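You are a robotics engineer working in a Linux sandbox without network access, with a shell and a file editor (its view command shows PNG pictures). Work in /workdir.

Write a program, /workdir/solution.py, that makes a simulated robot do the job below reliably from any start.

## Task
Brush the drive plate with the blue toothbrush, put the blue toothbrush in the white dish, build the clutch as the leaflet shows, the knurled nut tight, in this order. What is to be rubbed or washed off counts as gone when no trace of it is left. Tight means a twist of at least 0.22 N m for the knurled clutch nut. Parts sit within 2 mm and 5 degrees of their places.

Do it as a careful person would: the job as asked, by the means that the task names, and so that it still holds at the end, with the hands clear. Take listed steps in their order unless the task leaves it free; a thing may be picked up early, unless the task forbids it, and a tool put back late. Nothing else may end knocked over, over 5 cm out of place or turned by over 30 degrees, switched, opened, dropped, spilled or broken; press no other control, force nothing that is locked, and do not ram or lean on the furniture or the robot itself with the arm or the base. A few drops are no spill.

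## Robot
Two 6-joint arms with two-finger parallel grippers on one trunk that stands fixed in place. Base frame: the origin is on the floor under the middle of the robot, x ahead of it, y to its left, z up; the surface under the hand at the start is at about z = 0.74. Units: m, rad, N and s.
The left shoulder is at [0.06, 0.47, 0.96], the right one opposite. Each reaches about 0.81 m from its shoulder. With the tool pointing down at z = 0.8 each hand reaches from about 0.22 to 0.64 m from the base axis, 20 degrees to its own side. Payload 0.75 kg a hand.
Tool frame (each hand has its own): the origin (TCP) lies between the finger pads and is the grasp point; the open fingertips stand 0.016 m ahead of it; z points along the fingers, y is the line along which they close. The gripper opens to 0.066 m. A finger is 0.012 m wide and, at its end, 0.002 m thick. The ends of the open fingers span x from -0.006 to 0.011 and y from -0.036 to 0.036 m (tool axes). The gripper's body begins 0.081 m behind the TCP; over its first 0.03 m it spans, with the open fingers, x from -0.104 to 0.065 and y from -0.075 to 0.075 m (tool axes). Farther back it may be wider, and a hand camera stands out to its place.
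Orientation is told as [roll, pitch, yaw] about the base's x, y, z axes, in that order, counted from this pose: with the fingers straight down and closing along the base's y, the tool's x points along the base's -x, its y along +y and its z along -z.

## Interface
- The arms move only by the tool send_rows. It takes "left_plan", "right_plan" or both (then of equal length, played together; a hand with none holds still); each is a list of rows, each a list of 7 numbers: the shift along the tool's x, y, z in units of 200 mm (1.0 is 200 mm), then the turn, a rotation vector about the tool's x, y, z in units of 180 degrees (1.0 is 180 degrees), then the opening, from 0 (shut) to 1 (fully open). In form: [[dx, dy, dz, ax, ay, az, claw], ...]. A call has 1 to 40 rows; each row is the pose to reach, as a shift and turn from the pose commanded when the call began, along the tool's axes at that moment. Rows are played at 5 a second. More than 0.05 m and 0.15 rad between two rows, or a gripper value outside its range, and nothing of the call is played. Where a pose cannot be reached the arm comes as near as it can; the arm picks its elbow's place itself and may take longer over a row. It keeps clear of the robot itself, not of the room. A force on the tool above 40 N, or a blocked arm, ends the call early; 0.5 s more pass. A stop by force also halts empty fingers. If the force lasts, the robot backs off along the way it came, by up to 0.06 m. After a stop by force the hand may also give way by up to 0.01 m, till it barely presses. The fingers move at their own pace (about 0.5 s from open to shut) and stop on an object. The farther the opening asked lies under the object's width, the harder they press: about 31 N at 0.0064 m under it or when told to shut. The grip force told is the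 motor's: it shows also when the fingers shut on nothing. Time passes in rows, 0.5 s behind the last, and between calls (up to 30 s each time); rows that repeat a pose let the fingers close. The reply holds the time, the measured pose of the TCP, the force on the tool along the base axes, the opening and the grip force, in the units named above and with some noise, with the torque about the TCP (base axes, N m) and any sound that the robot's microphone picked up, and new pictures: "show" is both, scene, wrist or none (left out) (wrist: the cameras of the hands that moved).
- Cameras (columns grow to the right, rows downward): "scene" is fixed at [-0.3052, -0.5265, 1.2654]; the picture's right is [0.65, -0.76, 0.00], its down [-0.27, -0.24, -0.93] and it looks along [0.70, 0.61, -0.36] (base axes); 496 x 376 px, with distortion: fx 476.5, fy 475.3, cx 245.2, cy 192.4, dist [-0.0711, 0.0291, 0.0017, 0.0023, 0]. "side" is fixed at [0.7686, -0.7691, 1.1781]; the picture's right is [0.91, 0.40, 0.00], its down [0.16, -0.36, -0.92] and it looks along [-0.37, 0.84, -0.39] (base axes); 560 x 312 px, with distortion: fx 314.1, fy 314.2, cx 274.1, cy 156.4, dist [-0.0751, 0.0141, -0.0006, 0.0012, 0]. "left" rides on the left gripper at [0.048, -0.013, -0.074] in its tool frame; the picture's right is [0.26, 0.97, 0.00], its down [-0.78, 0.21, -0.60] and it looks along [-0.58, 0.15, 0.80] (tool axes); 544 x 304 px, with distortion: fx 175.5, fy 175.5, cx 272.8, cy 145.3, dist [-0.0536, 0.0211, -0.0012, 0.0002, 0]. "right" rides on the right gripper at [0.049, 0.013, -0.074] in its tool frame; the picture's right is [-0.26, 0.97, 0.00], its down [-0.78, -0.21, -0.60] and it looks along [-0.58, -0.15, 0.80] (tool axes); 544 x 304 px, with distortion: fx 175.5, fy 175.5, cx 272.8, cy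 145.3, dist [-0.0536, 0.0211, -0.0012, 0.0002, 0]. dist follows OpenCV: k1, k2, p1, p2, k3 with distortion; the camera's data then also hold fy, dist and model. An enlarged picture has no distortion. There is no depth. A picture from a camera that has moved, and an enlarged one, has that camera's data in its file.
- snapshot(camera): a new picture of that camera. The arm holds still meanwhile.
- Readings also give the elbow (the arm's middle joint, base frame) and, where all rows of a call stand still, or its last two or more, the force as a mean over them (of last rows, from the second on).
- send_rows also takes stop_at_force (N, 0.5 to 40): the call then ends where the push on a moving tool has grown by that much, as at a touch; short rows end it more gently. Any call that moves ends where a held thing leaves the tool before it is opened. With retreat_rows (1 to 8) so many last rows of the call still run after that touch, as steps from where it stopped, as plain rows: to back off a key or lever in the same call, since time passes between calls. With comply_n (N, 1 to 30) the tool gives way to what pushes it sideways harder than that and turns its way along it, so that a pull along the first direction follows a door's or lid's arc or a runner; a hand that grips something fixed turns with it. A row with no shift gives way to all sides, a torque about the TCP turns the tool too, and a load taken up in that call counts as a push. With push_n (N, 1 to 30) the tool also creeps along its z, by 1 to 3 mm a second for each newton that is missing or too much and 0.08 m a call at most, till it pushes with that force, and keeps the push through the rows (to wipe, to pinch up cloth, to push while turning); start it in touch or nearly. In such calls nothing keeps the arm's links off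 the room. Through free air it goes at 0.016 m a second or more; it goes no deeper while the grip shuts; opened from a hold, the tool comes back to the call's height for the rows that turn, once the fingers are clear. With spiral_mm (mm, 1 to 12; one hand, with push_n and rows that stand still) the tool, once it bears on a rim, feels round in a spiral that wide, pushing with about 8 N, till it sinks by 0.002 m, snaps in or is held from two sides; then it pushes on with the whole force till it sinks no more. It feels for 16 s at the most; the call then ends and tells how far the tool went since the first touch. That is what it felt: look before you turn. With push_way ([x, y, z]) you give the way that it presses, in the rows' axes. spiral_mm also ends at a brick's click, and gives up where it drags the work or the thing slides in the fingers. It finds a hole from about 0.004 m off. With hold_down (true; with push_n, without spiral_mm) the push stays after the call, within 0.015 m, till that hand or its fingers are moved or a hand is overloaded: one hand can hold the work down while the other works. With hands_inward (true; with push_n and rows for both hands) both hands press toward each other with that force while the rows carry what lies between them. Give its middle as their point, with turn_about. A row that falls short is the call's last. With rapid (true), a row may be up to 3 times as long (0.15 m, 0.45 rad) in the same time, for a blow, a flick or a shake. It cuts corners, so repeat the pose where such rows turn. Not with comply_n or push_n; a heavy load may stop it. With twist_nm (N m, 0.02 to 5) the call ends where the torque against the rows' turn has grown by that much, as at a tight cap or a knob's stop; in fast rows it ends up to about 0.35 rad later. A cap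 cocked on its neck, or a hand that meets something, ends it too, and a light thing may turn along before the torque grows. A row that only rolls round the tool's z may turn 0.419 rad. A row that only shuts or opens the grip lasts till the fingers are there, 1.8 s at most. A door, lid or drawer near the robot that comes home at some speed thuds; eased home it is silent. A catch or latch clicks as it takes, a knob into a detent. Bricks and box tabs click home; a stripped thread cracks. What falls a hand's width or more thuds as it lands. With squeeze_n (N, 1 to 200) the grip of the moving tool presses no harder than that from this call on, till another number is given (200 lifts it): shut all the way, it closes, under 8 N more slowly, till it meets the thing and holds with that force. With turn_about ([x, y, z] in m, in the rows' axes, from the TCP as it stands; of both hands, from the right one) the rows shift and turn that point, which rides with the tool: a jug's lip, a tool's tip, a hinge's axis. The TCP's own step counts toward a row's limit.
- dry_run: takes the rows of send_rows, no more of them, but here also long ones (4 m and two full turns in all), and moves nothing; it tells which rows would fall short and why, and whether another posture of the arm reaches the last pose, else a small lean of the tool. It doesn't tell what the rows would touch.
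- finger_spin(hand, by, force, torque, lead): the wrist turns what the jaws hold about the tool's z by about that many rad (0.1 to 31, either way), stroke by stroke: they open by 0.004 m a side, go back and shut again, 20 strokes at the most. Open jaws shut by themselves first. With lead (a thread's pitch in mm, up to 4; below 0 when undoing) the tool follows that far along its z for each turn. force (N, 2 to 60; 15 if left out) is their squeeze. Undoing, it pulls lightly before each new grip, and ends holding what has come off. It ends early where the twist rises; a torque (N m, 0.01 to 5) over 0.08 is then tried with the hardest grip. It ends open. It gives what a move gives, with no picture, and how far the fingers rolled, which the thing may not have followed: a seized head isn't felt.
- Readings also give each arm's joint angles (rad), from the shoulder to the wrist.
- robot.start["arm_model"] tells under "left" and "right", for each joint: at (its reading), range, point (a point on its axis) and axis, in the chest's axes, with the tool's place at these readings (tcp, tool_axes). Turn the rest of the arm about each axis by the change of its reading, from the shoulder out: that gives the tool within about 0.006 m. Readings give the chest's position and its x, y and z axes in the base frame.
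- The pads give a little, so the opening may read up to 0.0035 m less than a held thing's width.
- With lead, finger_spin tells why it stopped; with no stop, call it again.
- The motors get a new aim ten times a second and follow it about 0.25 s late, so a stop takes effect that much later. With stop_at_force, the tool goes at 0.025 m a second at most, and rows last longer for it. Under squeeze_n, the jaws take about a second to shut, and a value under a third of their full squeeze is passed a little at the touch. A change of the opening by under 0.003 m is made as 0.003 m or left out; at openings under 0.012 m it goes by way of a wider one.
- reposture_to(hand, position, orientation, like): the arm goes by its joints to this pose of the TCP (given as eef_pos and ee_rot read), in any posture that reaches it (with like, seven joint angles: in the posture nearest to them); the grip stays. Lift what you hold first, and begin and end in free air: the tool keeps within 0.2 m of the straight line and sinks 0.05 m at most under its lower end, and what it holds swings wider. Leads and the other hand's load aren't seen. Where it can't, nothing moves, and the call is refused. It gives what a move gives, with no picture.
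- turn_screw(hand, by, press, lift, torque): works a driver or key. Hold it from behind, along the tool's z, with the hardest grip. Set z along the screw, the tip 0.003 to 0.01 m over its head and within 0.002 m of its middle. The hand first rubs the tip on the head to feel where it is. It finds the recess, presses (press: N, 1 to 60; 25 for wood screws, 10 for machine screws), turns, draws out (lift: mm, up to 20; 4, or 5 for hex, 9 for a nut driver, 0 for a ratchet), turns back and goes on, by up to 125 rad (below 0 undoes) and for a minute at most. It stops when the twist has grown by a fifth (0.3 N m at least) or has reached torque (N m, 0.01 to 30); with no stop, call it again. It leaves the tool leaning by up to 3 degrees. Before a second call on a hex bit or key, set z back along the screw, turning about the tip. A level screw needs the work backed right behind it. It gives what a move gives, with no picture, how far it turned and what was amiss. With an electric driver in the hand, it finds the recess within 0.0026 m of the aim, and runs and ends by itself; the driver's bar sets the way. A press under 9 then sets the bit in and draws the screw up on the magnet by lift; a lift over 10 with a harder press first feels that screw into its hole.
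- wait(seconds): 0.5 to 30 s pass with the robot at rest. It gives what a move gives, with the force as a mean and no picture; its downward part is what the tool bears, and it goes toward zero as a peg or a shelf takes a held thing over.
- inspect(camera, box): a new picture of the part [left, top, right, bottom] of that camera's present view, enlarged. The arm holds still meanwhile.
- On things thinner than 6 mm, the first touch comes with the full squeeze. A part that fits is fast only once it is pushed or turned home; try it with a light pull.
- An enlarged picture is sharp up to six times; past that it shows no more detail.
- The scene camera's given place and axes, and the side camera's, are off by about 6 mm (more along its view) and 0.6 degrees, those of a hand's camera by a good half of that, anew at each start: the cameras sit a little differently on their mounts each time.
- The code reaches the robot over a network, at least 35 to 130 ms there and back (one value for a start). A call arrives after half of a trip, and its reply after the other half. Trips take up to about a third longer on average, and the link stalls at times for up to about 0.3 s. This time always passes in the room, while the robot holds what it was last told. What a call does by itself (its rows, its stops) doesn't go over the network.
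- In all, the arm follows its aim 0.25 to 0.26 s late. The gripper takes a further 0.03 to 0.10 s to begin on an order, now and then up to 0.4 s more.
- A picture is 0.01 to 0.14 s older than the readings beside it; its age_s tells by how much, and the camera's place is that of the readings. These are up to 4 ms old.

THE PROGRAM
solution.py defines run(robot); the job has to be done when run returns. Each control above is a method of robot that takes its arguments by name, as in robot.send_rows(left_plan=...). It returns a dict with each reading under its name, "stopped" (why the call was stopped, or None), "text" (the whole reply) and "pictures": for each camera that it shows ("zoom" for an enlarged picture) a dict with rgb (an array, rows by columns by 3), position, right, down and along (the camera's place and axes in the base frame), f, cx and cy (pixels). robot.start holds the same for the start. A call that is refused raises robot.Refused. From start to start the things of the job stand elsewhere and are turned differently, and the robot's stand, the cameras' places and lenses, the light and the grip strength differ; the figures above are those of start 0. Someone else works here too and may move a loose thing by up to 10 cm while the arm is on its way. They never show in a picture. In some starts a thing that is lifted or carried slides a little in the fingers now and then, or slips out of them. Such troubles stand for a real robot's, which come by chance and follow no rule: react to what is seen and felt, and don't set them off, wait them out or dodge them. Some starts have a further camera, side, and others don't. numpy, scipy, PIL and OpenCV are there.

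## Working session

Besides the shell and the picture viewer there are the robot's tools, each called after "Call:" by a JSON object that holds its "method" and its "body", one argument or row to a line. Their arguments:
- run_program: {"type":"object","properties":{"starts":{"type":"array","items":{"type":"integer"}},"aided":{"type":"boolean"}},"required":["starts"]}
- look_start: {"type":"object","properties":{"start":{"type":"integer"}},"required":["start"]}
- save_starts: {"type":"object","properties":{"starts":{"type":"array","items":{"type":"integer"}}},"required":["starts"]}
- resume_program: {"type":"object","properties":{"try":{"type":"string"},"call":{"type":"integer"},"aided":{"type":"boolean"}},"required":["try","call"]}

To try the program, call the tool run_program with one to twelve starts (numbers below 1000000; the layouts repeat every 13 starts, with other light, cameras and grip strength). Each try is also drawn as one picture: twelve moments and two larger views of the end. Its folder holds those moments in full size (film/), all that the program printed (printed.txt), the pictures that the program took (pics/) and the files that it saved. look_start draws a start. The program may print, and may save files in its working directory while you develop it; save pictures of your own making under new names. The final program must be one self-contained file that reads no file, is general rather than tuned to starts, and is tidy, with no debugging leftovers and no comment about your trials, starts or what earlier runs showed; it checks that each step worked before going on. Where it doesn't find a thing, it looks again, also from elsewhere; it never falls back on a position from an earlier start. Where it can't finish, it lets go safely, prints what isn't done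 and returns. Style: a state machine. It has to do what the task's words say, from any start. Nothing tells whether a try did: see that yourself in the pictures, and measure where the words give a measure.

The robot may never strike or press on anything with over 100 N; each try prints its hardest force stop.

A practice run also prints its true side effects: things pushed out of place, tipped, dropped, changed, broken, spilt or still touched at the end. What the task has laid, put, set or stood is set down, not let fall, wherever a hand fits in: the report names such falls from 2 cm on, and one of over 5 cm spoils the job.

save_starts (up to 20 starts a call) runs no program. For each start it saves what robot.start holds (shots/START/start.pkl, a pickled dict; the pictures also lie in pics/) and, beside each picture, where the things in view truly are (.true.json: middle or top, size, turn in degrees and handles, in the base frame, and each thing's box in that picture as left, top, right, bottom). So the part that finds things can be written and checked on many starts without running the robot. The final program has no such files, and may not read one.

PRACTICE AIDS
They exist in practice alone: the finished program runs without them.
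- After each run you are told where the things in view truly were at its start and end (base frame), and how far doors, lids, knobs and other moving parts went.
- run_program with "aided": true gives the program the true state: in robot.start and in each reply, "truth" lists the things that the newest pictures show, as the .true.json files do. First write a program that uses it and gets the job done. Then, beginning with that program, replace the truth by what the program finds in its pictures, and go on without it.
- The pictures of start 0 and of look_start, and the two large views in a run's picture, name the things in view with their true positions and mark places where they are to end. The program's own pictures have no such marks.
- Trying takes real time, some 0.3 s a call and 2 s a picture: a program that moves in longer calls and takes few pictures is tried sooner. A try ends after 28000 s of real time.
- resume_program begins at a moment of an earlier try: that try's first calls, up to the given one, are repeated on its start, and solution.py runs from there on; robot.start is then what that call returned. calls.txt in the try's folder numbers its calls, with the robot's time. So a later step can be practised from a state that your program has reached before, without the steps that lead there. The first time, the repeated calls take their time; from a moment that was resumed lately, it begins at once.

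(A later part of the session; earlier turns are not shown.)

```bash
cd /workdir && wc -l src/*
```

```text
    94 src/a_geom.py
    50 src/b_kin.py
   100 src/c_shape.py
   198 src/d_parts.py
   178 src/e_view.py
    71 src/f_hand.py
   217 src/g_arm.py
   111 src/h_map.py
   163 src/i_a_world.py
   153 src/i_b_chart.py
   223 src/j_plan.py
   297 src/k_hand.py
   109 src/l_team.py
   478 src/m_job.py
  2442 total
```

```bash
cd /workdir && cat src/a_geom* src/b_kin* src/c_shape* src/d_parts*
```

```text
"""Brush the drive plate, put the toothbrush in its dish and build the clutch.

The hands' cameras find the things by fitting their known shapes to the pictures, and the same
fits correct the arms' readings. The right hand brushes and the left hand builds. The class Job,
at the end of this file, is the state machine.
"""

from functools import cache
from itertools import product

import cv2
import numpy as np
from scipy.spatial import cKDTree
from scipy.spatial.transform import Rotation

MM = 1e-3
DEG = np.pi / 180
UP = np.array([0.0, 0.0, 1.0])
FINGERS_DOWN = np.diag([-1.0, 1.0, -1.0])


# ----------------------------------------------------------------------------- poses

def rot(vector):
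    return cv2.Rodrigues(np.asarray(vector, float))[0]


def rotvec(matrix):
    return Rotation.from_matrix(matrix[:3, :3]).as_rotvec()


def pose(place=(0, 0, 0), axes=None):
    T = np.eye(4)
    T[:3, 3] = place
    if axes is not None:
        T[:3, :3] = axes
    return T


def flat(x, y, z, yaw=0.0):
    return pose((x, y, z), rot(UP * yaw))


def inv(T):
    return pose(-T[:3, :3].T @ T[:3, 3], T[:3, :3].T)


def move(T, points):
    return np.asarray(points) @ T[:3, :3].T + T[:3, 3]


def shifted(T, shift):
    return pose(T[:3, 3] + shift, T[:3, :3])


def nudge(step):
    """The pose that shifts by step[:3] and turns by step[3:]."""
    return pose(step[:3], rot(step[3:]))


def step_of(T):
    return np.r_[T[:3, 3], rotvec(T)]


def carry(T):
    """The matrix that takes a small step from the frame T to the frame that T is given in."""
    R = T[:3, :3]
    return np.block([[R, np.cross(T[:3, 3], R.T).T], [np.zeros((3, 3)), R]])


def yaw_of(T):
    return np.arctan2(T[1, 0], T[0, 0])


def tilt_of(T):
    return np.arccos(np.clip(abs(T[2, 2]), 0, 1))


def wrap(angle, period=2 * np.pi):
    return (angle + period / 2) % period - period / 2


def unit(v):
    return v / np.maximum(np.linalg.norm(v, axis=-1, keepdims=True), 1e-12)


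def polar(radius, angle, z=0.0):
    radius, angle, z = np.broadcast_arrays(radius, angle, z)
    return np.stack([radius * np.cos(angle), radius * np.sin(angle), z], -1)


def length(v):
    return float(np.linalg.norm(v))


# ----------------------------------------------------------------------------- kinematics

class Chain:
    """The joints of one arm, from the model that the robot gives of itself."""

    JOINTS = [0, 1, 3, 4, 5, 6]

    def __init__(self, model, chest):
        at = np.array(model["at"])[self.JOINTS]
        self.limits = np.array(model["range"])[self.JOINTS]
        self.axes = unit(np.array(model["axis"])[self.JOINTS])
        self.points = np.array(model["point"])[self.JOINTS] + chest
        self.tool = pose(np.array(model["tcp"]) + chest,
                         Rotation.from_matrix(np.array(model["tool_axes"]).T).as_matrix())
        self.tool, self.points, self.axes = self.forward(-at)
        self.shoulder = self.points[1]
        self.upper = self.points[2] - self.shoulder
        self.fore = length(self.points[4] - self.points[2])
        self.hand = length(self.tool[:3, 3] - self.points[4])

    def forward(self, q):
        """The tool's pose, and a point on and the axis of each joint."""
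        T, points, axes = np.eye(4), [], []
        for angle, point, axis in zip(q, self.points, self.axes):
            points.append(move(T, point))
            axes.append(T[:3, :3] @ axis)
            R = rot(axis * angle)
            T = T @ pose(point - R @ point, R)
        return T @ self.tool, np.array(points), np.array(axes)

    def stretch(self, T):
        """The wrist's distance from the shoulder."""
        return length(T[:3, 3] - self.hand * T[:3, 2] - self.shoulder)

    def inverse(self, T):
        """The joint angles for a pose, with the elbow up and the wrist bent down."""
        w = T[:3, 3] - self.hand * T[:3, 2] - self.shoulder
        a, b, d = length(self.upper), self.fore, length(w)
        bend = np.arccos(np.clip((d * d - a * a - b * b) / (2 * a * b), -1, 1))
        lean = np.arctan2(self.upper[0], self.upper[2])
        aim = np.arctan2(np.hypot(w[0], w[1]), w[2])
        swing = np.arctan2(w[1], w[0])
        pitch = aim - np.arctan2(b * np.sin(bend), a + b * np.cos(bend)) - lean
        forearm = rot(UP * swing) @ rot([0, pitch + bend + lean, 0])
        M = forearm.T @ T[:3, :3] @ self.tool[:3, :3].T
        q = np.array([swing, pitch, bend + lean, np.arctan2(M[1, 2], M[0, 2]),
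                      np.arccos(np.clip(M[2, 2], -1, 1)), np.arctan2(M[2, 1], -M[2, 0])])
        return q * np.sign(self.axes[np.arange(6), [2, 1, 1, 2, 1, 2]])


# ----------------------------------------------------------------------------- shapes

class Shape:
    """The edges and the solid bulk of a part. It is built in mm and used in m."""

    def __init__(self, period=0.0):
        self.period = period            # turn after which it looks the same; 0 if round
        self.rows = np.zeros((0, 11))   # point, tangent, side it is seen from, weight, plain side
        self.walls = []                 # radius, bottom, top: outlines that follow the eye
        self.solids = []                # bore, radius, bottom, top
        self.blocks = []                # lowest and highest corner

    def add(self, points, tangents, side=(0, 0, 0), weight=1.0, plain=0):
        points = np.asarray(points, float) * MM
        columns = [np.broadcast_to(c, points.shape) for c in (points, tangents, side)]
        columns.append(np.tile([weight, plain], (len(points), 1)))
        self.rows = np.r_[self.rows, np.hstack(columns)]

    def ring(self, radius, z, count, side=0, centre=(0, 0, 0), gaps=None, weight=1.0, plain=0):
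        """A circle. side: +1 if seen only from outside, -1 if only from across its middle.
        gaps: (number, first angle, width) of the stretches left out.
        plain: +1 if the picture is plain just outside of it, -1 if just inside."""
        angle = (np.arange(count) + 0.5) * 2 * np.pi / count
        if gaps:
            angle = angle[np.abs(wrap(angle - gaps[1], 2 * np.pi / gaps[0])) * radius > gaps[2] / 2]
        self.add(polar(radius, angle, z) + centre, polar(1, angle + np.pi / 2),
                 side * polar(1, angle), weight, plain)

    def line(self, start, end, count, side=(0, 0, 0), turns=(0.0,), weight=1.0, plain=0):
        start, end = np.array(start, float), np.array(end, float)
        points = start + np.outer((np.arange(count) + 0.5) / count, end - start)
        for turn in turns:
            R = rot(UP * turn)
            self.add(points @ R.T, R @ unit(end - start), R @ np.array(side, float), weight, plain)

    def body(self, bore, radius, bottom, top, wall=0):
        self.solids.append(np.array([bore, radius, bottom, top]) * MM)
        if wall:
            self.walls.append((radius * MM, bottom * MM, top * MM, wall))

    def block(self, low, high):
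        self.blocks.append(np.array([low, high]) * MM)

    def distance(self, points):
        """How far each point is from the bulk; below 0 inside."""
        radius, z = np.hypot(points[:, 0], points[:, 1]), points[:, 2]
        beyond = [np.c_[radius - outer, bore - radius if bore else -z, np.maximum(z - top, bottom - z)]
                  for bore, outer, bottom, top in self.solids]
        beyond = np.array(beyond + [np.maximum(low - points, points - high) for low, high in self.blocks])
        return np.min(np.linalg.norm(beyond.clip(0), axis=2) + beyond.max(2).clip(None, 0), 0)

    def hull(self):
        """Points on the rims and edges of the bulk, and on its axis."""
        rims = [np.vstack([polar(radius, spokes(16), z), UP * z])
                for _, radius, *levels in self.solids for z in levels]
        for low, high in self.blocks:
            ticks = [np.linspace(a, b, 2 + int((b - a) / 0.015)) for a, b in zip(low, high)]
            rims.append(np.stack(np.meshgrid(*ticks), -1).reshape(-1, 3))
        return np.vstack(rims)

    def edges(self, eye):
        """The edges' points, tangents, weights (0 where hidden from the eye) and plain sides."""
        rows = [self.rows]
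        for radius, bottom, top, count in self.walls:
            across = np.arccos(min(1.0, radius / max(length(eye[:2]), 1e-6)))
            steep = across < 0.3
            for sign in (-1, 1):
                z = bottom + (top - bottom) * (np.arange(count) + 0.5) / count
                wall = np.zeros((count, 11))
                wall[:, :3] = polar(radius, np.arctan2(eye[1], eye[0]) + sign * across, z)
                wall[:, 5], wall[:, 9] = 1.0, 0.0 if steep else 1.0
                rows.append(wall)
        rows = np.vstack(rows)
        points = rows[:, :3]
        shown = (np.sum((eye - points) * rows[:, 6:9], 1) >= 0) & ~self.hides(points, eye)
        return points, rows[:, 3:6], rows[:, 9] * shown, rows[:, 10]

    def hides(self, points, eye, grown=-0.25 * MM):
        """Whether the bulk stands between each point and the eye."""
        ray = eye - points
        ray[:, 2] = np.where(np.abs(ray[:, 2]) < 1e-9, 1e-9, ray[:, 2])
        nearest = -np.sum(points[:, :2] * ray[:, :2], 1) / (np.sum(ray[:, :2] ** 2, 1) + 1e-12)
        hidden = np.zeros(len(points), bool)

        def radius_at(t):
            return np.linalg.norm(points[:, :2] + t[:, None] * ray[:, :2], axis=1)

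        for bore, radius, bottom, top in self.solids:
            a = (bottom - grown - points[:, 2]) / ray[:, 2]
            b = (top + grown - points[:, 2]) / ray[:, 2]
            enter, leave = np.maximum(np.minimum(a, b), 0), np.minimum(np.maximum(a, b), 1)
            hidden |= ((enter < leave) & (radius_at(np.clip(nearest, enter, leave)) < radius + grown)
                       & (np.maximum(radius_at(enter), radius_at(leave)) > bore - grown))
        return hidden


def spokes(count, first=0.0):
    return first + np.arange(count) * 2 * np.pi / count


# ----------------------------------------------------------------------------- the parts

TABLE = 0.74
PLATFORM = (0.18, 0.835)        # the front and the top of the platform that the arms stand on
REST = 14 * MM                  # height of the wooden rests under the discs
KEY = -np.pi / 2                # where the jig's key points
FACE = 6.15 * MM                # height of the drive plate's face
HOLES = polar(38.04, spokes(7, -4.0 * DEG)) * MM        # the spring holes, from the keyway on


def jig_shape():
    s, sides, notches = Shape(2 * np.pi), spokes(4), spokes(6, KEY)
    s.line((69.15, -65, 10.2), (69.15, 65, 10.2), 24, (-1, 0, 0), sides)
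    s.line((69.15, -65, 0), (69.15, 65, 0), 24, (1, 0, 0), sides)
    for side in sides:
        s.ring(5.25, 14.9, 12, -1, polar(83.35, side + np.pi / 4))
    s.ring(51.3, 45.8, 120, -1)
    s.ring(51.3, 40.2, 120, 1)
    s.ring(29.55, 54.65, 90, -1, gaps=(6, KEY, 9.2))
    s.ring(29.55, 45.8, 90, 1, gaps=(6, KEY, 9.2))
    s.line((25.4, -3, 54.65), (25.4, 3, 54.65), 3, (-1, 0, 0), notches)
    for sign in (1, -1):
        s.line((25.9, 4.1 * sign, 53.65), (28.9, 4.1 * sign, 53.65), 2, (0, sign, 0), notches)
        s.line((29.25, 4.1 * sign, 46.8), (29.25, 4.1 * sign, 52.6), 3, (1, 0, 0), notches)
        s.line((1.6 * sign, -10, 55.6), (1.6 * sign, -10, 66), 4)
    s.ring(7.85, 54.65, 20, 1)
    s.ring(4.95, 102.5, 20)
    s.block((-70, -70, 0), (70, 70, 15))
    s.body(0, 23.2, 10, 40.2)
    s.body(0, 51.3, 40.2, 45.8)
    s.body(0, 29.1, 45.8, 54.65)
    s.body(0, 7.85, 54.65, 88.5, 10)
    s.body(0, 5.85, 88.5, 102.5, 4)
    return s


def friction_shape():
    s, tabs = Shape(np.pi / 4), spokes(8)
    s.ring(49.45, 3.45, 128)
    s.ring(30.8, 3.45, 96)
    s.line((54.45, -5, 2.6), (54.45, 5, 2.6), 4, (-1, 0, 0), tabs)
    for sign in (1, -1):
        s.line((50.5, 5.95 * sign, 2.6), (54, 5.95 * sign, 2.6), 2, (0, -sign, 0), tabs)
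    s.body(30.8, 49.45, 0, 3.45)
    return s


def steel_shape():
    s, teeth = Shape(np.pi / 3), spokes(6)
    s.ring(50, 2.05, 128)
    s.ring(50, 0.5, 128, 1)
    s.ring(30.35, 2.05, 96, gaps=(6, 0, 8.2))
    s.ring(30.35, 0.5, 96, -1, gaps=(6, 0, 8.2))
    s.line((26.65, -2.6, 2.05), (26.65, 2.6, 2.05), 3, turns=teeth)
    for sign in (1, -1):
        s.line((27.1, 3.1 * sign, 2.05), (29.6, 3.1 * sign, 2.05), 2, (0, -sign, 0), teeth)
    s.body(30.35, 50, 0.5, 2.05)
    return s


def plate_shape():
    s, tabs = Shape(2 * np.pi), spokes(8, 16.3 * DEG)
    s.ring(56.85, 6.15, 128, gaps=(8, tabs[0], 17), plain=1)
    s.line((61.2, -5.9, 6.95), (61.2, 5.9, 6.95), 4, (-1, 0, 0), tabs)
    s.line((55.2, -5.9, 6.95), (55.2, 5.9, 6.95), 4, turns=tabs, plain=1)
    for sign in (1, -1):
        s.line((56.2, 6.9 * sign, 6.95), (60.7, 6.9 * sign, 6.95), 3, (0, -sign, 0), tabs)
    for hole in HOLES:
        s.ring(6.2, 6.15, 20, 0, hole / MM, plain=-1)
    s.ring(2.45, 6.15, 12, 0, polar(49.8, 176.3 * DEG), plain=-1)
    s.ring(9.8, 34.25, 30, gaps=(1, 0, 7), plain=-1)
    s.body(9.8, 14.2, 6.15, 34.25)
    s.body(9.8, 56.85, 3, 6.15)
    s.body(9.8, 19, 6.15, 8)
    return s


def cover_shape():
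    s = Shape()
    s.ring(46.55, 3.0, 128, -1)
    s.ring(46.55, 0.85, 128, 1)
    s.ring(20.6, 12.8, 64)
    s.ring(20.6, 3.0, 64, 1)
    s.ring(14.2, 12.8, 48)
    s.body(14.2, 46.55, 0.85, 3.0)
    s.body(14.2, 20.6, 3.0, 12.8, 3)
    return s


def nut_shape():
    s = Shape()
    s.ring(17.5, 14.5, 80, weight=0.5)
    s.ring(17.5, 0.5, 80, 1, weight=0.5)
    s.ring(6.2, 14.5, 40)
    s.body(6.2, 17.5, 0.5, 14.5, 6)
    return s


def spring_shape():
    s = Shape()
    s.ring(5.72, 22.1, 40, -1)
    s.ring(5.72, 0.5, 40, 1)
    s.ring(3.85, 22.1, 30)
    s.body(3.85, 5.76, 0.5, 22.1, 12)
    return s


def brush_shape():
    """The brush as it lies on its rest: the head toward +x, the bristles down."""
    s = Shape(2 * np.pi)
    side = [(-95, 0), (-93.5, 4), (-88, 6.8), (-60, 6.7), (-20, 5.7), (-3, 5.8), (28, 3.1), (39, 3.1),
            (51, 6.2), (84, 5.9), (92.5, 3.6), (95, 0)]
    for (a, u), (b, v) in zip(side, side[1:]):
        for sign in (1, -1):
            s.line((a, u * sign, 20 - 0.022 * a), (b, v * sign, 20 - 0.022 * b), 2 + int((b - a) / 3))
    s.block((-95, -7, 19), (-25, 7, 28))
    s.block((-25, -6, 16), (45, 6, 25))
    s.block((45, -6, 4.5), (89, 6, 20))
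    s.block((89, -4, 14), (95, 4, 19))
    return s


def brush_rest_shape():
    s = Shape(np.pi)
    for x in (-42.5, 42.5):
        for sign in (1, -1):
            s.line((x + 4.8 * sign, -20, 16), (x + 4.8 * sign, 20, 16), 10)
            s.line((x - 4, 20 * sign, 16), (x + 4, 20 * sign, 16), 3)
    s.block((-48, -20, 0), (48, 20, 16))
    return s


def disc_rest_shape():
    s, both = Shape(np.pi), spokes(2)
    for y in (24, 32):
        s.line((-50, y, 14), (50, y, 14), 40, turns=both)
    s.line((50, 24, 14), (50, 32, 14), 4, turns=both)
    s.line((10, -22, 4), (10, 22, 4), 18, turns=both)
    s.block((-50, 24, 0), (50, 32, 14))
    s.block((-50, -32, 0), (50, -24, 14))
    s.block((-10, -24, 0), (10, 24, 4))
    return s


def dish_shape():
    s, both = Shape(np.pi), spokes(2)
    s.line((-108, 50, 19), (108, 50, 19), 60, turns=both)
    s.line((120, -38, 19), (120, 38, 19), 24, turns=both)
    s.block((-120, -50, 0), (120, 50, 4))
    for sign in (1, -1):
        s.block((-120, 47.5 * sign - 2.5, 0), (120, 47.5 * sign + 2.5, 20))
        s.block((117.5 * sign - 2.5, -50, 0), (117.5 * sign + 2.5, 50, 20))
    return s


def leaflet_shape():
    """The board, from the middle of its lower edge."""
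    s = Shape(2 * np.pi)
    s.block((0, -215, 0), (15, 215, 300))
    return s


def clutch_shape():
    """The room that the finished clutch takes up on the jig."""
    s = Shape()
    for radius, top in ((61, 60), (47, 81), (21, 91)):
        s.body(0, radius, 45, top)
    return s


class Kind:
    """A sort of thing: its shape, how many the job has, its weight and its extent."""

    def __init__(self, name, shape, count=1, weight=0.0):
        self.name, self.shape, self.count, self.weight = name, shape, count, weight
        self.points = shape.hull()
        self.radius = np.linalg.norm(self.points[:, :2], axis=1).max()
        self.height = self.points[:, 2].max()
        self.reach = np.hypot(self.radius, self.height)
        self.box = (self.points.max(0) + self.points.min(0)) / 2, np.ptp(self.points, axis=0) / 2


JIG = Kind("jig", jig_shape())
FRICTION = Kind("friction disc", friction_shape(), 2)
STEEL = Kind("steel disc", steel_shape())
PLATE = Kind("drive plate", plate_shape(), weight=3.0)
COVER = Kind("spring cover", cover_shape(), weight=0.9)
NUT = Kind("knurled nut", nut_shape(), weight=0.6)
SPRING = Kind("spring", spring_shape(), 7)
BRUSH = Kind("toothbrush", brush_shape())
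BRUSH_REST = Kind("brush rest", brush_rest_shape())
DISC_REST = Kind("disc rest", disc_rest_shape(), 3)
DISH = Kind("dish", dish_shape())
LEAFLET = Kind("leaflet", leaflet_shape())
CLUTCH = Kind("clutch", clutch_shape())
DISCS = (FRICTION, STEEL)
LANDMARKS = (JIG, PLATE, FRICTION, STEEL, COVER)        # large and sharp enough to calibrate on
```

```bash
cd /workdir && cat src/e_view.py src/f_hand.py src/g_arm.py
```

```text
# ----------------------------------------------------------------------------- pictures

class View:
    """An enlarged (pinhole) picture. Poses of things are given in its camera's frame."""

    def __init__(self, picture):
        self.rgb = picture["rgb"]
        self.f, self.centre = picture["f"], np.array([picture["cx"], picture["cy"]])
        axes = np.column_stack([picture["right"], picture["down"], picture["along"]])
        self.told = pose(picture["position"], Rotation.from_matrix(axes).as_matrix())
        self.size = np.array(self.rgb.shape[1::-1])
        self.smooth = cv2.GaussianBlur(np.sqrt(self.rgb.astype(np.float32) + 4) * 8, (0, 0), 0.7)
        self.free = np.ones(self.rgb.shape[:2], np.uint8)
        self._slopes = {}

    def pixels(self, points):
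        return self.centre + self.f * points[..., :2] / np.maximum(points[..., 2:], 1e-4)

    def rays(self, pixels):
        pixels = np.asarray(pixels, float)
        return np.concatenate([(pixels - self.centre) / self.f, np.ones_like(pixels[..., :1])], -1)

    def open_at(self, pixels, border=3):
        inside = np.all((pixels > border) & (pixels < self.size - 1 - border), -1)
        index = np.clip(np.round(pixels), 0, self.size - 1).astype(int)
        return inside & (self.free[index[..., 1], index[..., 0]] > 0)

    def sample(self, pixels, image=None):
        pixels = pixels.astype(np.float32)
        return cv2.remap(self.smooth if image is None else image, pixels[..., 0], pixels[..., 1],
                         cv2.INTER_LINEAR, borderMode=cv2.BORDER_REPLICATE)

    def outline(self, shape, T, others=()):
        """The visible edge points of a shape: points, pixels, normals, weights, plain sides."""
        points, tangents, weight, plain = shape.edges(inv(T)[:3, 3])
        points, tangents = move(T, points), tangents @ T[:3, :3].T
        pixels = self.pixels(points)
        along = self.pixels(points + 1e-4 * tangents) - pixels
        seen = np.linalg.norm(along, axis=1) * points[:, 2] / (self.f * 1e-4)
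        weight = weight * self.open_at(pixels) * np.minimum(1, 1.5 * seen) * (points[:, 2] > 0.02)
        for other, place in others:
            back = inv(place)
            weight = weight * ~other.hides(move(back, points), back[:3, 3], 0.4 * MM)
        return points, pixels, unit(along)[:, ::-1] * [-1, 1], weight, plain

    def edges_across(self, pixels, normals, plain, reach):
        """Offsets along the normals at which the picture has an edge, and their strengths."""
        offsets = np.arange(-reach - 6.5, reach + 6.6, 0.5)
        tangents = normals[:, ::-1] * [1, -1]
        line = pixels[:, None] + offsets[:, None] * normals[:, None]
        profile = sum(self.sample(line + side * tangents[:, None]) for side in (-2, -1, 0, 1, 2)) / 5
        slope = np.linalg.norm(profile[:, 3:] - profile[:, :-3], axis=2) / 1.5
        before, here, after = slope[:, 10:-12], slope[:, 11:-11], slope[:, 12:-10]
        peak = (here > before) & (here >= after)
        fine = 0.25 * (before - after) / np.minimum(before - 2 * here + after, -1e-6)
        mean = cv2.blur(slope, (7, 1))
        beside = np.where(plain[:, None] > 0, mean[:, 19:-3], mean[:, 3:-19]) * np.abs(plain[:, None])
        return (offsets[12:-13] + 0.25 + np.clip(fine, -0.3, 0.3),
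                peak * here ** 2 / (here ** 2 + EDGE_SLOPE ** 2 + (5 * beside) ** 2))

    def slopes(self, blur):
        """For each of eight directions, how strongly an edge runs across it near each pixel."""
        if blur not in self._slopes:
            image = cv2.GaussianBlur(self.smooth, (0, 0), 0.7)
            gx, gy = (cv2.Sobel(image, cv2.CV_32F, *d) / 8 for d in ((1, 0), (0, 1)))
            total = np.sum(gx * gx + gy * gy, 2)
            maps = []
            for angle in np.arange(8) * np.pi / 8:
                across = np.sum((gx * np.cos(angle) + gy * np.sin(angle)) ** 2, 2)
                strength = (2 * across - total).clip(0) / (total + EDGE_SLOPE ** 2)
                strength = np.where(self.free > 0, strength, 0.15).astype(np.float32)
                maps.append(cv2.GaussianBlur(strength, (0, 0), blur)
                            - 0.6 * cv2.GaussianBlur(strength, (0, 0), 4 * blur + 4))
            self._slopes[blur] = np.array(maps)
        return self._slopes[blur]

    def match(self, shape, T, reach, others=(), blur=1.0):
        """The best score of the shape's outline within reach pixels, and the pose there."""
        _, pixels, normals, weight, _ = self.outline(shape, T, others)
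        use = weight > 0
        if use.sum() < 6:
            return -1.0, T
        reach = int(reach)
        maps = np.pad(self.slopes(blur), ((0, 0), (reach, reach), (reach, reach)))
        bins = np.round(np.arctan2(normals[:, 1], normals[:, 0]) * 8 / np.pi).astype(int) % 8
        score = np.zeros((2 * reach + 1, 2 * reach + 1), np.float32)
        for (u, v), k, w in zip(np.round(pixels[use]).astype(int), bins[use], weight[use]):
            score += w * maps[k, v:v + 2 * reach + 1, u:u + 2 * reach + 1]
        v, u = np.unravel_index(np.argmax(score), score.shape)
        middle = np.average(pixels[use], 0, weight[use])
        old, new = unit(self.rays(middle)), unit(self.rays(middle + [u - reach, v - reach]))
        return float(score[v, u] / weight.sum()), pose(axes=rot(np.cross(old, new))) @ T


EDGE_SLOPE = 3.0


class Fit:
    """A fitted pose, with the share of the outline found and the information it carries."""

    def __init__(self, T, share, count, information):
        self.T, self.share, self.count, self.information = T, share, count, information


def refine(shape, T, sights, spread, reach=6.0, anchor=None):
    """Fit the pose T of a shape to its edges in one or more pictures.

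    sights: (view, pose of T's frame in that camera, [(hiding shape, pose in T's frame)]).
    spread: how far the pose may lie from the anchor, along and about the shape's own axes.
    """
    anchor = T if anchor is None else anchor
    prior = np.diag(1 / np.square(spread)) if np.ndim(spread) == 1 else np.linalg.inv(spread)
    widths = [w for w in (reach / 2, reach / 3) if w > 1.6] + [1.6, 1.0, 0.7]
    share = count = 0.0
    information = np.zeros((6, 6))
    for width in widths:
        found = []
        for view, frame, others in sights:
            placed = frame @ T
            points, pixels, normals, weight, plain = view.outline(
                shape, placed, [(s, frame @ P) for s, P in others])
            use = weight > 0
            if not use.any():
                continue
            points, normals = points[use], normals[use]
            push = np.c_[normals, -np.sum(normals * points[:, :2], 1) / points[:, 2]]
            push = (push * view.f / points[:, 2:]) @ placed[:3, :3]
            jacobian = np.c_[push, np.cross(move(inv(placed), points), push)]
            found.append((jacobian, weight[use],
                          *view.edges_across(pixels[use], normals, plain[use], np.ceil(2.5 * width))))
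        if not found:
            return Fit(T, 0.0, 0.0, information)
        jacobian, weight, offsets, strength = (np.concatenate(part) for part in zip(*found))
        step, away = np.zeros(6), step_of(inv(anchor) @ T)
        for _ in range(6):
            miss = offsets - (jacobian @ step)[:, None]
            belief = strength * np.exp(-0.5 * (miss / width) ** 2)
            total = belief.sum(1)
            trust = weight * total / (total + 0.15) / (2 * width) ** 2
            target = np.sum(belief * offsets, 1) / (total + 1e-9)
            information = jacobian.T @ (jacobian * trust[:, None])
            step = np.linalg.solve(information + prior, jacobian.T @ (trust * target) - prior @ away)
        T = T @ nudge(step)
        near = np.max(strength * (np.abs(miss) < 1.0), 1) > 0.3
        count = float(weight @ near)
        share = count / weight.sum()
    return Fit(T, share, count, information)


def locate(view, shape, T, spread, others=()):
    """Seek a shape round the pose T, as far as the covariance `spread` allows, and fit it."""
    doubt = np.sqrt(np.diag(spread))
    reach = min(110, 3 + 3 * doubt[:2].max() * view.f / T[2, 3])
    span = min(3 * doubt[5], shape.period / 2)
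    scales = (0.94, 0.97, 1, 1.03, 1.06) if doubt[2] > 3 * MM else (1,)

    def turned(P, span, step):
        turns = np.linspace(-span, span, 1 + 2 * int(np.ceil(span / step - 0.5))) if span > step / 2 else [0.0]
        return [P @ flat(0, 0, 0, turn) for turn in turns]

    def unturned(P):
        return P @ flat(0, 0, 0, -yaw_of(inv(T) @ P))

    def best(poses, reach):
        return max((view.match(shape, P, reach, others, 1.2) for P in poses), key=lambda found: found[0])[1]

    def fitted(P):
        anchor = T @ flat(0, 0, 0, yaw_of(inv(T) @ P) if span > 10 * DEG else 0)
        return refine(shape, P, [(view, np.eye(4), others)], spread, 6, anchor)

    found = best([P for scale in scales
                  for P in turned(pose(T[:3, 3] * scale, T[:3, :3]), span, max(span / 4, 4 * DEG))], reach)
    if span <= 10 * DEG:
        return fitted(found)
    fit = fitted(best(turned(unturned(found), span, 2.5 * DEG), 5))
    again = fitted(best(turned(fit.T, min(2 * span, shape.period / 2, 30 * DEG), 1.5 * DEG), 1))
    return again if again.share > fit.share else fit

# ----------------------------------------------------------------------------- the hand

OPENING = 66 * MM
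TIP = np.array([3.2, 0.0, 16.0]) * MM       # middle of the fingertips' ends, in the tool frame


def finger_corners(width, side):
    """Corners of a finger's front part: four at the tip, then four farther back."""
    corners = np.array([[-1.8, -0.1, 16], [8.2, -0.1, 16], [8.2, 1.57, 16], [-1.8, 1.57, 16],
                        [-14.8, 3.5, -21.5], [15.7, 3.5, -21.5], [15.7, 18.7, -21.5],
                        [-14.8, 18.7, -21.5]]) * MM
    return (corners + [0, width / 2, 0]) * [1, side, 1]


@cache
def finger_points(width, back=75 * MM):
    """Points all over both fingers, as far as that from their ends."""
    corners = np.array([finger_corners(width, side) for side in (1, -1)]).reshape(2, 2, 4, 3)
    edges = np.roll(corners, -1, 2) - corners
    rings = np.concatenate([corners, corners + edges / 2] + [(corners + edges * t)[:, :, ::2] for t in (0.25, 0.75)], 2)
    tip, taper = rings[:, 0].reshape(-1, 3), (rings[:, 1] - rings[:, 0]).reshape(-1, 3) / (37.5 * MM)
    levels = np.r_[0:61:4, 75] * MM
    return np.vstack([tip + taper * np.minimum(z, [60 * MM, 60 * MM, z]) for z in levels[levels <= back]])


def body_points():
    """Points on the gripper's body. It is a cross: the fingers' rail, and a camera to either side of it."""
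    rail = product(((-33, -97), (-22, -75), (0, -75), (22, -75), (33, -97)), np.linspace(-75, 75, 15))
    cameras = product([(x, -81) for x in range(-104, -30, 10)]
                      + [(-104, -111), (35, -78), (45, -74), (55, -71), (63, -75), (66, -83), (66, -111)],
                      np.linspace(-25, 25, 6))
    return np.array([(x, y, z) for (x, z), y in [*rail, *cameras]]) * MM


BODY = body_points()


def leaning(heading, tilt):
    """The tool's axes when the fingers point down and, by the tilt, toward the heading."""
    return rot(UP * heading) @ rot([0, -tilt, 0]) @ FINGERS_DOWN


def finger_shape(width, mount):
    """The outline of both fingers as their camera sees it."""
    shape = Shape(2 * np.pi)
    for side in (1, -1):
        corners = finger_corners(width, side)
        seen = move(inv(mount), corners)
        hull = cv2.convexHull((seen[:, :2] / seen[:, 2:]).astype(np.float32), returnPoints=False)
        for a, b in zip(hull.ravel(), np.roll(hull.ravel(), -1)):
            if min(a, b) < 4:
                shape.line(corners[a] / MM, corners[b] / MM, 8 if max(a, b) < 4 else 24, plain=0)
    return shape


def mask(view, points):
    """Strike the hull of some points out of a picture."""
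    hull = cv2.convexHull(np.round(view.pixels(points[points[:, 2] > 4 * MM])).astype(np.int32))
    cv2.fillConvexPoly(view.free, hull, 0)


def mask_fingers(view, width, mount, margin=1.0 * MM):
    """Strike the fingers out of a picture from their camera."""
    for side in (1, -1):
        corners = finger_corners(width, side)
        back = corners[4:] + 0.9 * (corners[4:] - corners[:4]) + [0, side * 8 * MM, 0]
        mask(view, move(inv(mount), np.r_[corners, back]))
    size = 2 * int(margin * view.f / 0.1 + 1.5) + 1
    view.free = cv2.erode(view.free, cv2.getStructuringElement(cv2.MORPH_ELLIPSE, (size, size)))


# ----------------------------------------------------------------------------- the arms

class Arm:
    """One arm: its readings, the errors found in them, and its moves.

    Poses are true ones. `errors` holds the joints' offsets (6), the base's shift and
    tilt (5) and the camera's place on its mount (6).
    """

    ERROR_SPREAD = np.r_[np.array([1.2, 1, 1, 4, 1.5, 4]) * DEG, np.array([3, 3, 4]) * MM,
                         np.full(2, 0.3 * DEG), np.array([4, 4, 7]) * MM, np.full(3, 0.4 * DEG)]
    PLAY = np.array([0.07, 0.85, 0.3, 0.1, 0.15, 0.1]) * DEG      # lag of each joint by friction
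    SAG = np.array([0, -0.7, 0.1, 0, -0.2, 0]) * DEG              # and by the arm's weight
    RUN_UP = np.array([0.35, 0.3, 0.4, 0.5, 0.5, 0.5]) * DEG
    GIVE = 0.32 * DEG           # of the shoulder, for each newton in the hand
    STRETCH = 0.594             # the farthest that the wrist goes from the shoulder
    REACH = 0.745               # and the farthest that a slanting hand takes things from
    TOUCH = 4.0                 # friction alone reads as less upward force than this

    def __init__(self, robot, name):
        self.robot, self.name = robot, name
        start = robot.start
        self.chain = Chain(start["arm_model"][name], np.array(start["chest position"]).round(2))
        self.lens = start["pictures"][name]
        self.read(start)
        self.told_mount = inv(self.told) @ View(self.lens).told
        self.errors = np.zeros(len(self.ERROR_SPREAD))
        self.claw = min(1.0, self.width / OPENING + 0.01)
        self.lag = np.c_[self.SAG, self.PLAY]           # per joint: steady part, part by direction
        self.lag_doubt = np.array([np.diag([0.5 * DEG, 0.25 * p]) ** 2 for p in self.PLAY])
        self.side = np.zeros(6)                         # which way each joint last went
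        self.aim, self.goal = self.told, self.q

    def read(self, reply):
        axes = Rotation.from_euler("xyz", reply[self.name + "_ee_rot"]).as_matrix() @ FINGERS_DOWN
        self.told = pose(reply[self.name + "_eef_pos"], axes)
        self.q = self.chain.inverse(self.told)
        self.width = reply[self.name + "_width"]
        self.force = np.array(reply[self.name + "_wrist_force"])
        self.torque = np.array(reply[self.name + "_torque"])
        self.reply = reply

    def says(self, words):
        return words in self.reply["text"]

    # -- the calibrated model

    @property
    def base(self):
        foot = self.chain.shoulder
        return pose(foot) @ nudge(np.r_[self.errors[6:11], 0]) @ pose(-foot)

    @property
    def mount(self):
        return self.told_mount @ nudge(self.errors[11:])

    def tool_at(self, q):
        return self.base @ self.chain.forward(q + self.errors[:6])[0]

    @property
    def tool(self):
        return self.tool_at(self.q)

    def joints_for(self, T):
        return self.chain.inverse(inv(self.base) @ T) - self.errors[:6]

    def camera_at(self, q):
        """The camera's pose, and its twist about the origin per joint angle and per error."""
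        T, points, axes = self.chain.forward(q + self.errors[:6])
        camera = self.base @ T @ self.mount
        by_joint = np.c_[np.cross(points, axes), axes].T
        by_base = carry(pose(self.chain.shoulder))[:, :5]
        return camera, by_joint, np.c_[by_joint, by_base, carry(camera)]

    def strain(self, T):
        """How awkward a pose is for the arm; infinite if it is out of reach."""
        told = inv(self.base) @ T
        stretch = self.chain.stretch(told)
        if not 0.17 < stretch < self.STRETCH:
            return np.inf
        q = self.chain.inverse(told) - self.errors[:6]
        low, high = self.chain.limits.T
        if np.any((q < low + 0.05) | (q > high - 0.05)) or q[4] < 0.3 or abs(q[3]) > 1.7:
            return np.inf
        return (max(0, (stretch - 0.56) / 0.034) ** 2 + max(0, (0.8 - q[4]) / 0.4) ** 2
                + 0.5 * q[3] ** 2 + 0.1 * q[5] ** 2)

    # -- moves

    def send(self, route, learn=None, **options):
        """Play joint angles as rows, each led by the lag that its joints will have."""
        aims, last, pace = [], self.aim, 3 if options.get("rapid") else 1
        for q in route:
            self.side = np.clip(self.side + (q - self.goal) / (0.06 * DEG), -1, 1)
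            self.goal = q
            aim = self.chain.forward(q + self.lag[:, 0] + self.lag[:, 1] * self.side)[0]
            step = step_of(inv(last) @ aim)
            count = 1 + int(max(length(step[:3]) / 0.048, length(step[3:]) / 0.145) / pace)
            aims += [last @ nudge(step * (k + 1) / count) for k in range(count)]
            last = aim
        rows = []
        for aim in aims:
            step = step_of(inv(self.aim) @ aim)
            rows.append([*(step[:3] / 0.2).tolist(), *(step[3:] / np.pi).tolist(), self.claw])
            if len(rows) == 40 or length(step[3:]) > 2.5 or aim is aims[-1]:
                self.read(self.robot.send_rows(**{self.name + "_plan": rows}, **options))
                self.aim, rows = aim, []
                if self.reply["stopped"] or self.says("commanded pose is now") or self.says("out of reach"):
                    self.resume()
                    return False
        if learn is not None and self.force[2] < self.TOUCH:
            self.learn(learn)
        return True

    def resume(self):
        """Take up from the readings after the robot has moved the arm by itself."""
        self.side, self.goal, self.aim = np.zeros(6), self.q, self.told
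        self.lag_doubt[:, 0, 0] += (0.3 * self.PLAY) ** 2

    def learn(self, travel):
        """Correct the joints' lags by how far they came to rest from their goal."""
        for j, miss in enumerate(self.goal - self.q):
            doubt, h = self.lag_doubt[j], np.array([1.0, self.side[j]])
            doubt[0, 0] += (0.1 * DEG) ** 2 * (0.5 + 10 * travel)
            gain = doubt @ h / (h @ doubt @ h + (0.13 * DEG) ** 2)
            self.lag[j] += gain * np.clip(miss, -2 * DEG, 2 * DEG)
            doubt -= np.outer(gain, h @ doubt)
        play = np.clip(self.lag[:, 1], self.PLAY - 0.1 * DEG, 1.5 * self.PLAY)
        self.lag = np.c_[self.lag[:, 0] + (self.lag[:, 1] - play) * self.side, play]

    def burden(self, weight):
        """Allow for the shoulder's sag under a weight that is taken up or, below 0, put off."""
        self.lag[1, 0] -= weight * self.GIVE
        self.lag_doubt[1, 0, 0] += (0.5 * weight * self.GIVE) ** 2

    def line(self, T, step, start=None):
        """Joint angles along a straight line of the tool."""
        start = self.tool_at(self.goal) if start is None else start
        shift, turn = T[:3, 3] - start[:3, 3], rotvec(T @ inv(start))
        count = int(np.ceil(max(length(shift) / step, length(turn) / 0.13, 1)))
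        return [self.joints_for(pose(start[:3, 3] + shift * t, rot(turn * t) @ start[:3, :3]))
                for t in np.arange(1, count + 1) / count]

    def sweep(self, q):
        """Joint angles along a straight line of the joints."""
        change = q - self.goal
        count = int(np.ceil(max(np.abs(change) @ [0.65, 0.65, 0.4, 0.2, 0.2, 0] / 0.035,
                                length(change) / 0.12, 1)))
        return list(self.goal + np.outer(np.arange(1, count + 1) / count, change))

    def slide(self, T, step, **options):
        route = self.line(T, step)
        return self.send(route + route[-1:], **options)

    def stroke(self, T, height, free=False):
        """Come down on a pose from above. The joints stick, so each takes a run-up and arrives
        from a known side. A stroke that touches nothing teaches how far they lag."""
        heights = np.r_[np.linspace(height, 2.5 * MM, 1 + int(height / (4 * MM))), 1 * MM, 0, 0]
        down = [self.joints_for(shifted(T, UP * z)) for z in heights]
        start = down[0] - np.where(down[-1] >= down[0], 1, -1) * self.RUN_UP
        route = self.line(shifted(T, UP * height), 8 * MM)[:-1] + [start, start] + down
        return self.send(route, learn=0.1 if free else None)

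    def miss(self, T, point=TIP):
        """By what a point of the hand is off from where it would be at this pose."""
        return move(self.tool, point) - move(T, point)

    def poise(self, T, point=TIP, within=0.7 * MM):
        """Repeat strokes in free air until they end close to the pose."""
        for _ in range(4):
            if not self.stroke(T, 9 * MM, free=True):
                return False
            if length(self.miss(T, point)) < within:
                break
        return True

    def ease(self):
        """Take the strain off the shoulder, which would else creep on or keep pressing."""
        self.side[1] = 0.0
        self.goal = np.r_[self.goal[0], self.q[1], self.goal[2:]]

    def raised(self, T, lift):
        """The pose that much higher, drawn in as far as the arm's reach demands."""
        inward = unit(np.r_[(self.chain.shoulder - T[:3, 3])[:2], 0])
        for pull in np.arange(0, 0.2, 0.003):
            high = shifted(T, UP * lift + inward * pull)
            if self.chain.stretch(inv(self.base) @ high) < self.STRETCH + 3 * MM:
                break
        return high

    def grip(self, width, rows=4, **options):
        self.claw = float(np.clip(width / OPENING, 0, 1))
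        return self.send([self.goal] * rows, **options)

    def bearing(self, point):
        """The direction from the shoulder to a point."""
        return np.arctan2(*(point - self.chain.shoulder)[1::-1])

    # -- pictures

    def look(self, points=None, margin=0.1, zoom=6.0):
        """A picture from the hand's camera, enlarged round points given in the camera's frame."""
        size = np.array(self.lens["rgb"].shape[1::-1], float)
        low, span = np.zeros(2), size
        if points is not None:
            xy = points[:, :2] / np.maximum(points[:, 2:], 0.02)
            square = np.minimum(np.sum(xy ** 2, 1, keepdims=True), 3)
            xy *= 1 + self.lens["dist"][0] * square + self.lens["dist"][1] * square ** 2
            pixels = np.clip(xy * self.lens["f"] + [self.lens["cx"], self.lens["cy"]], 0, size)
            span = size * np.clip(np.max(np.ptp(pixels, axis=0) / size) * (1 + margin), 1 / zoom, 1)
            low = np.clip((pixels.min(0) + pixels.max(0) - span) / 2, 0, size - span)
        box = [int(v) for v in np.round(np.r_[low, low + span])]
        view = View(self.robot.inspect(camera=self.name, box=box)["pictures"]["zoom"])
        view.q = self.chain.inverse(view.told @ inv(self.told_mount))
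        return view
```

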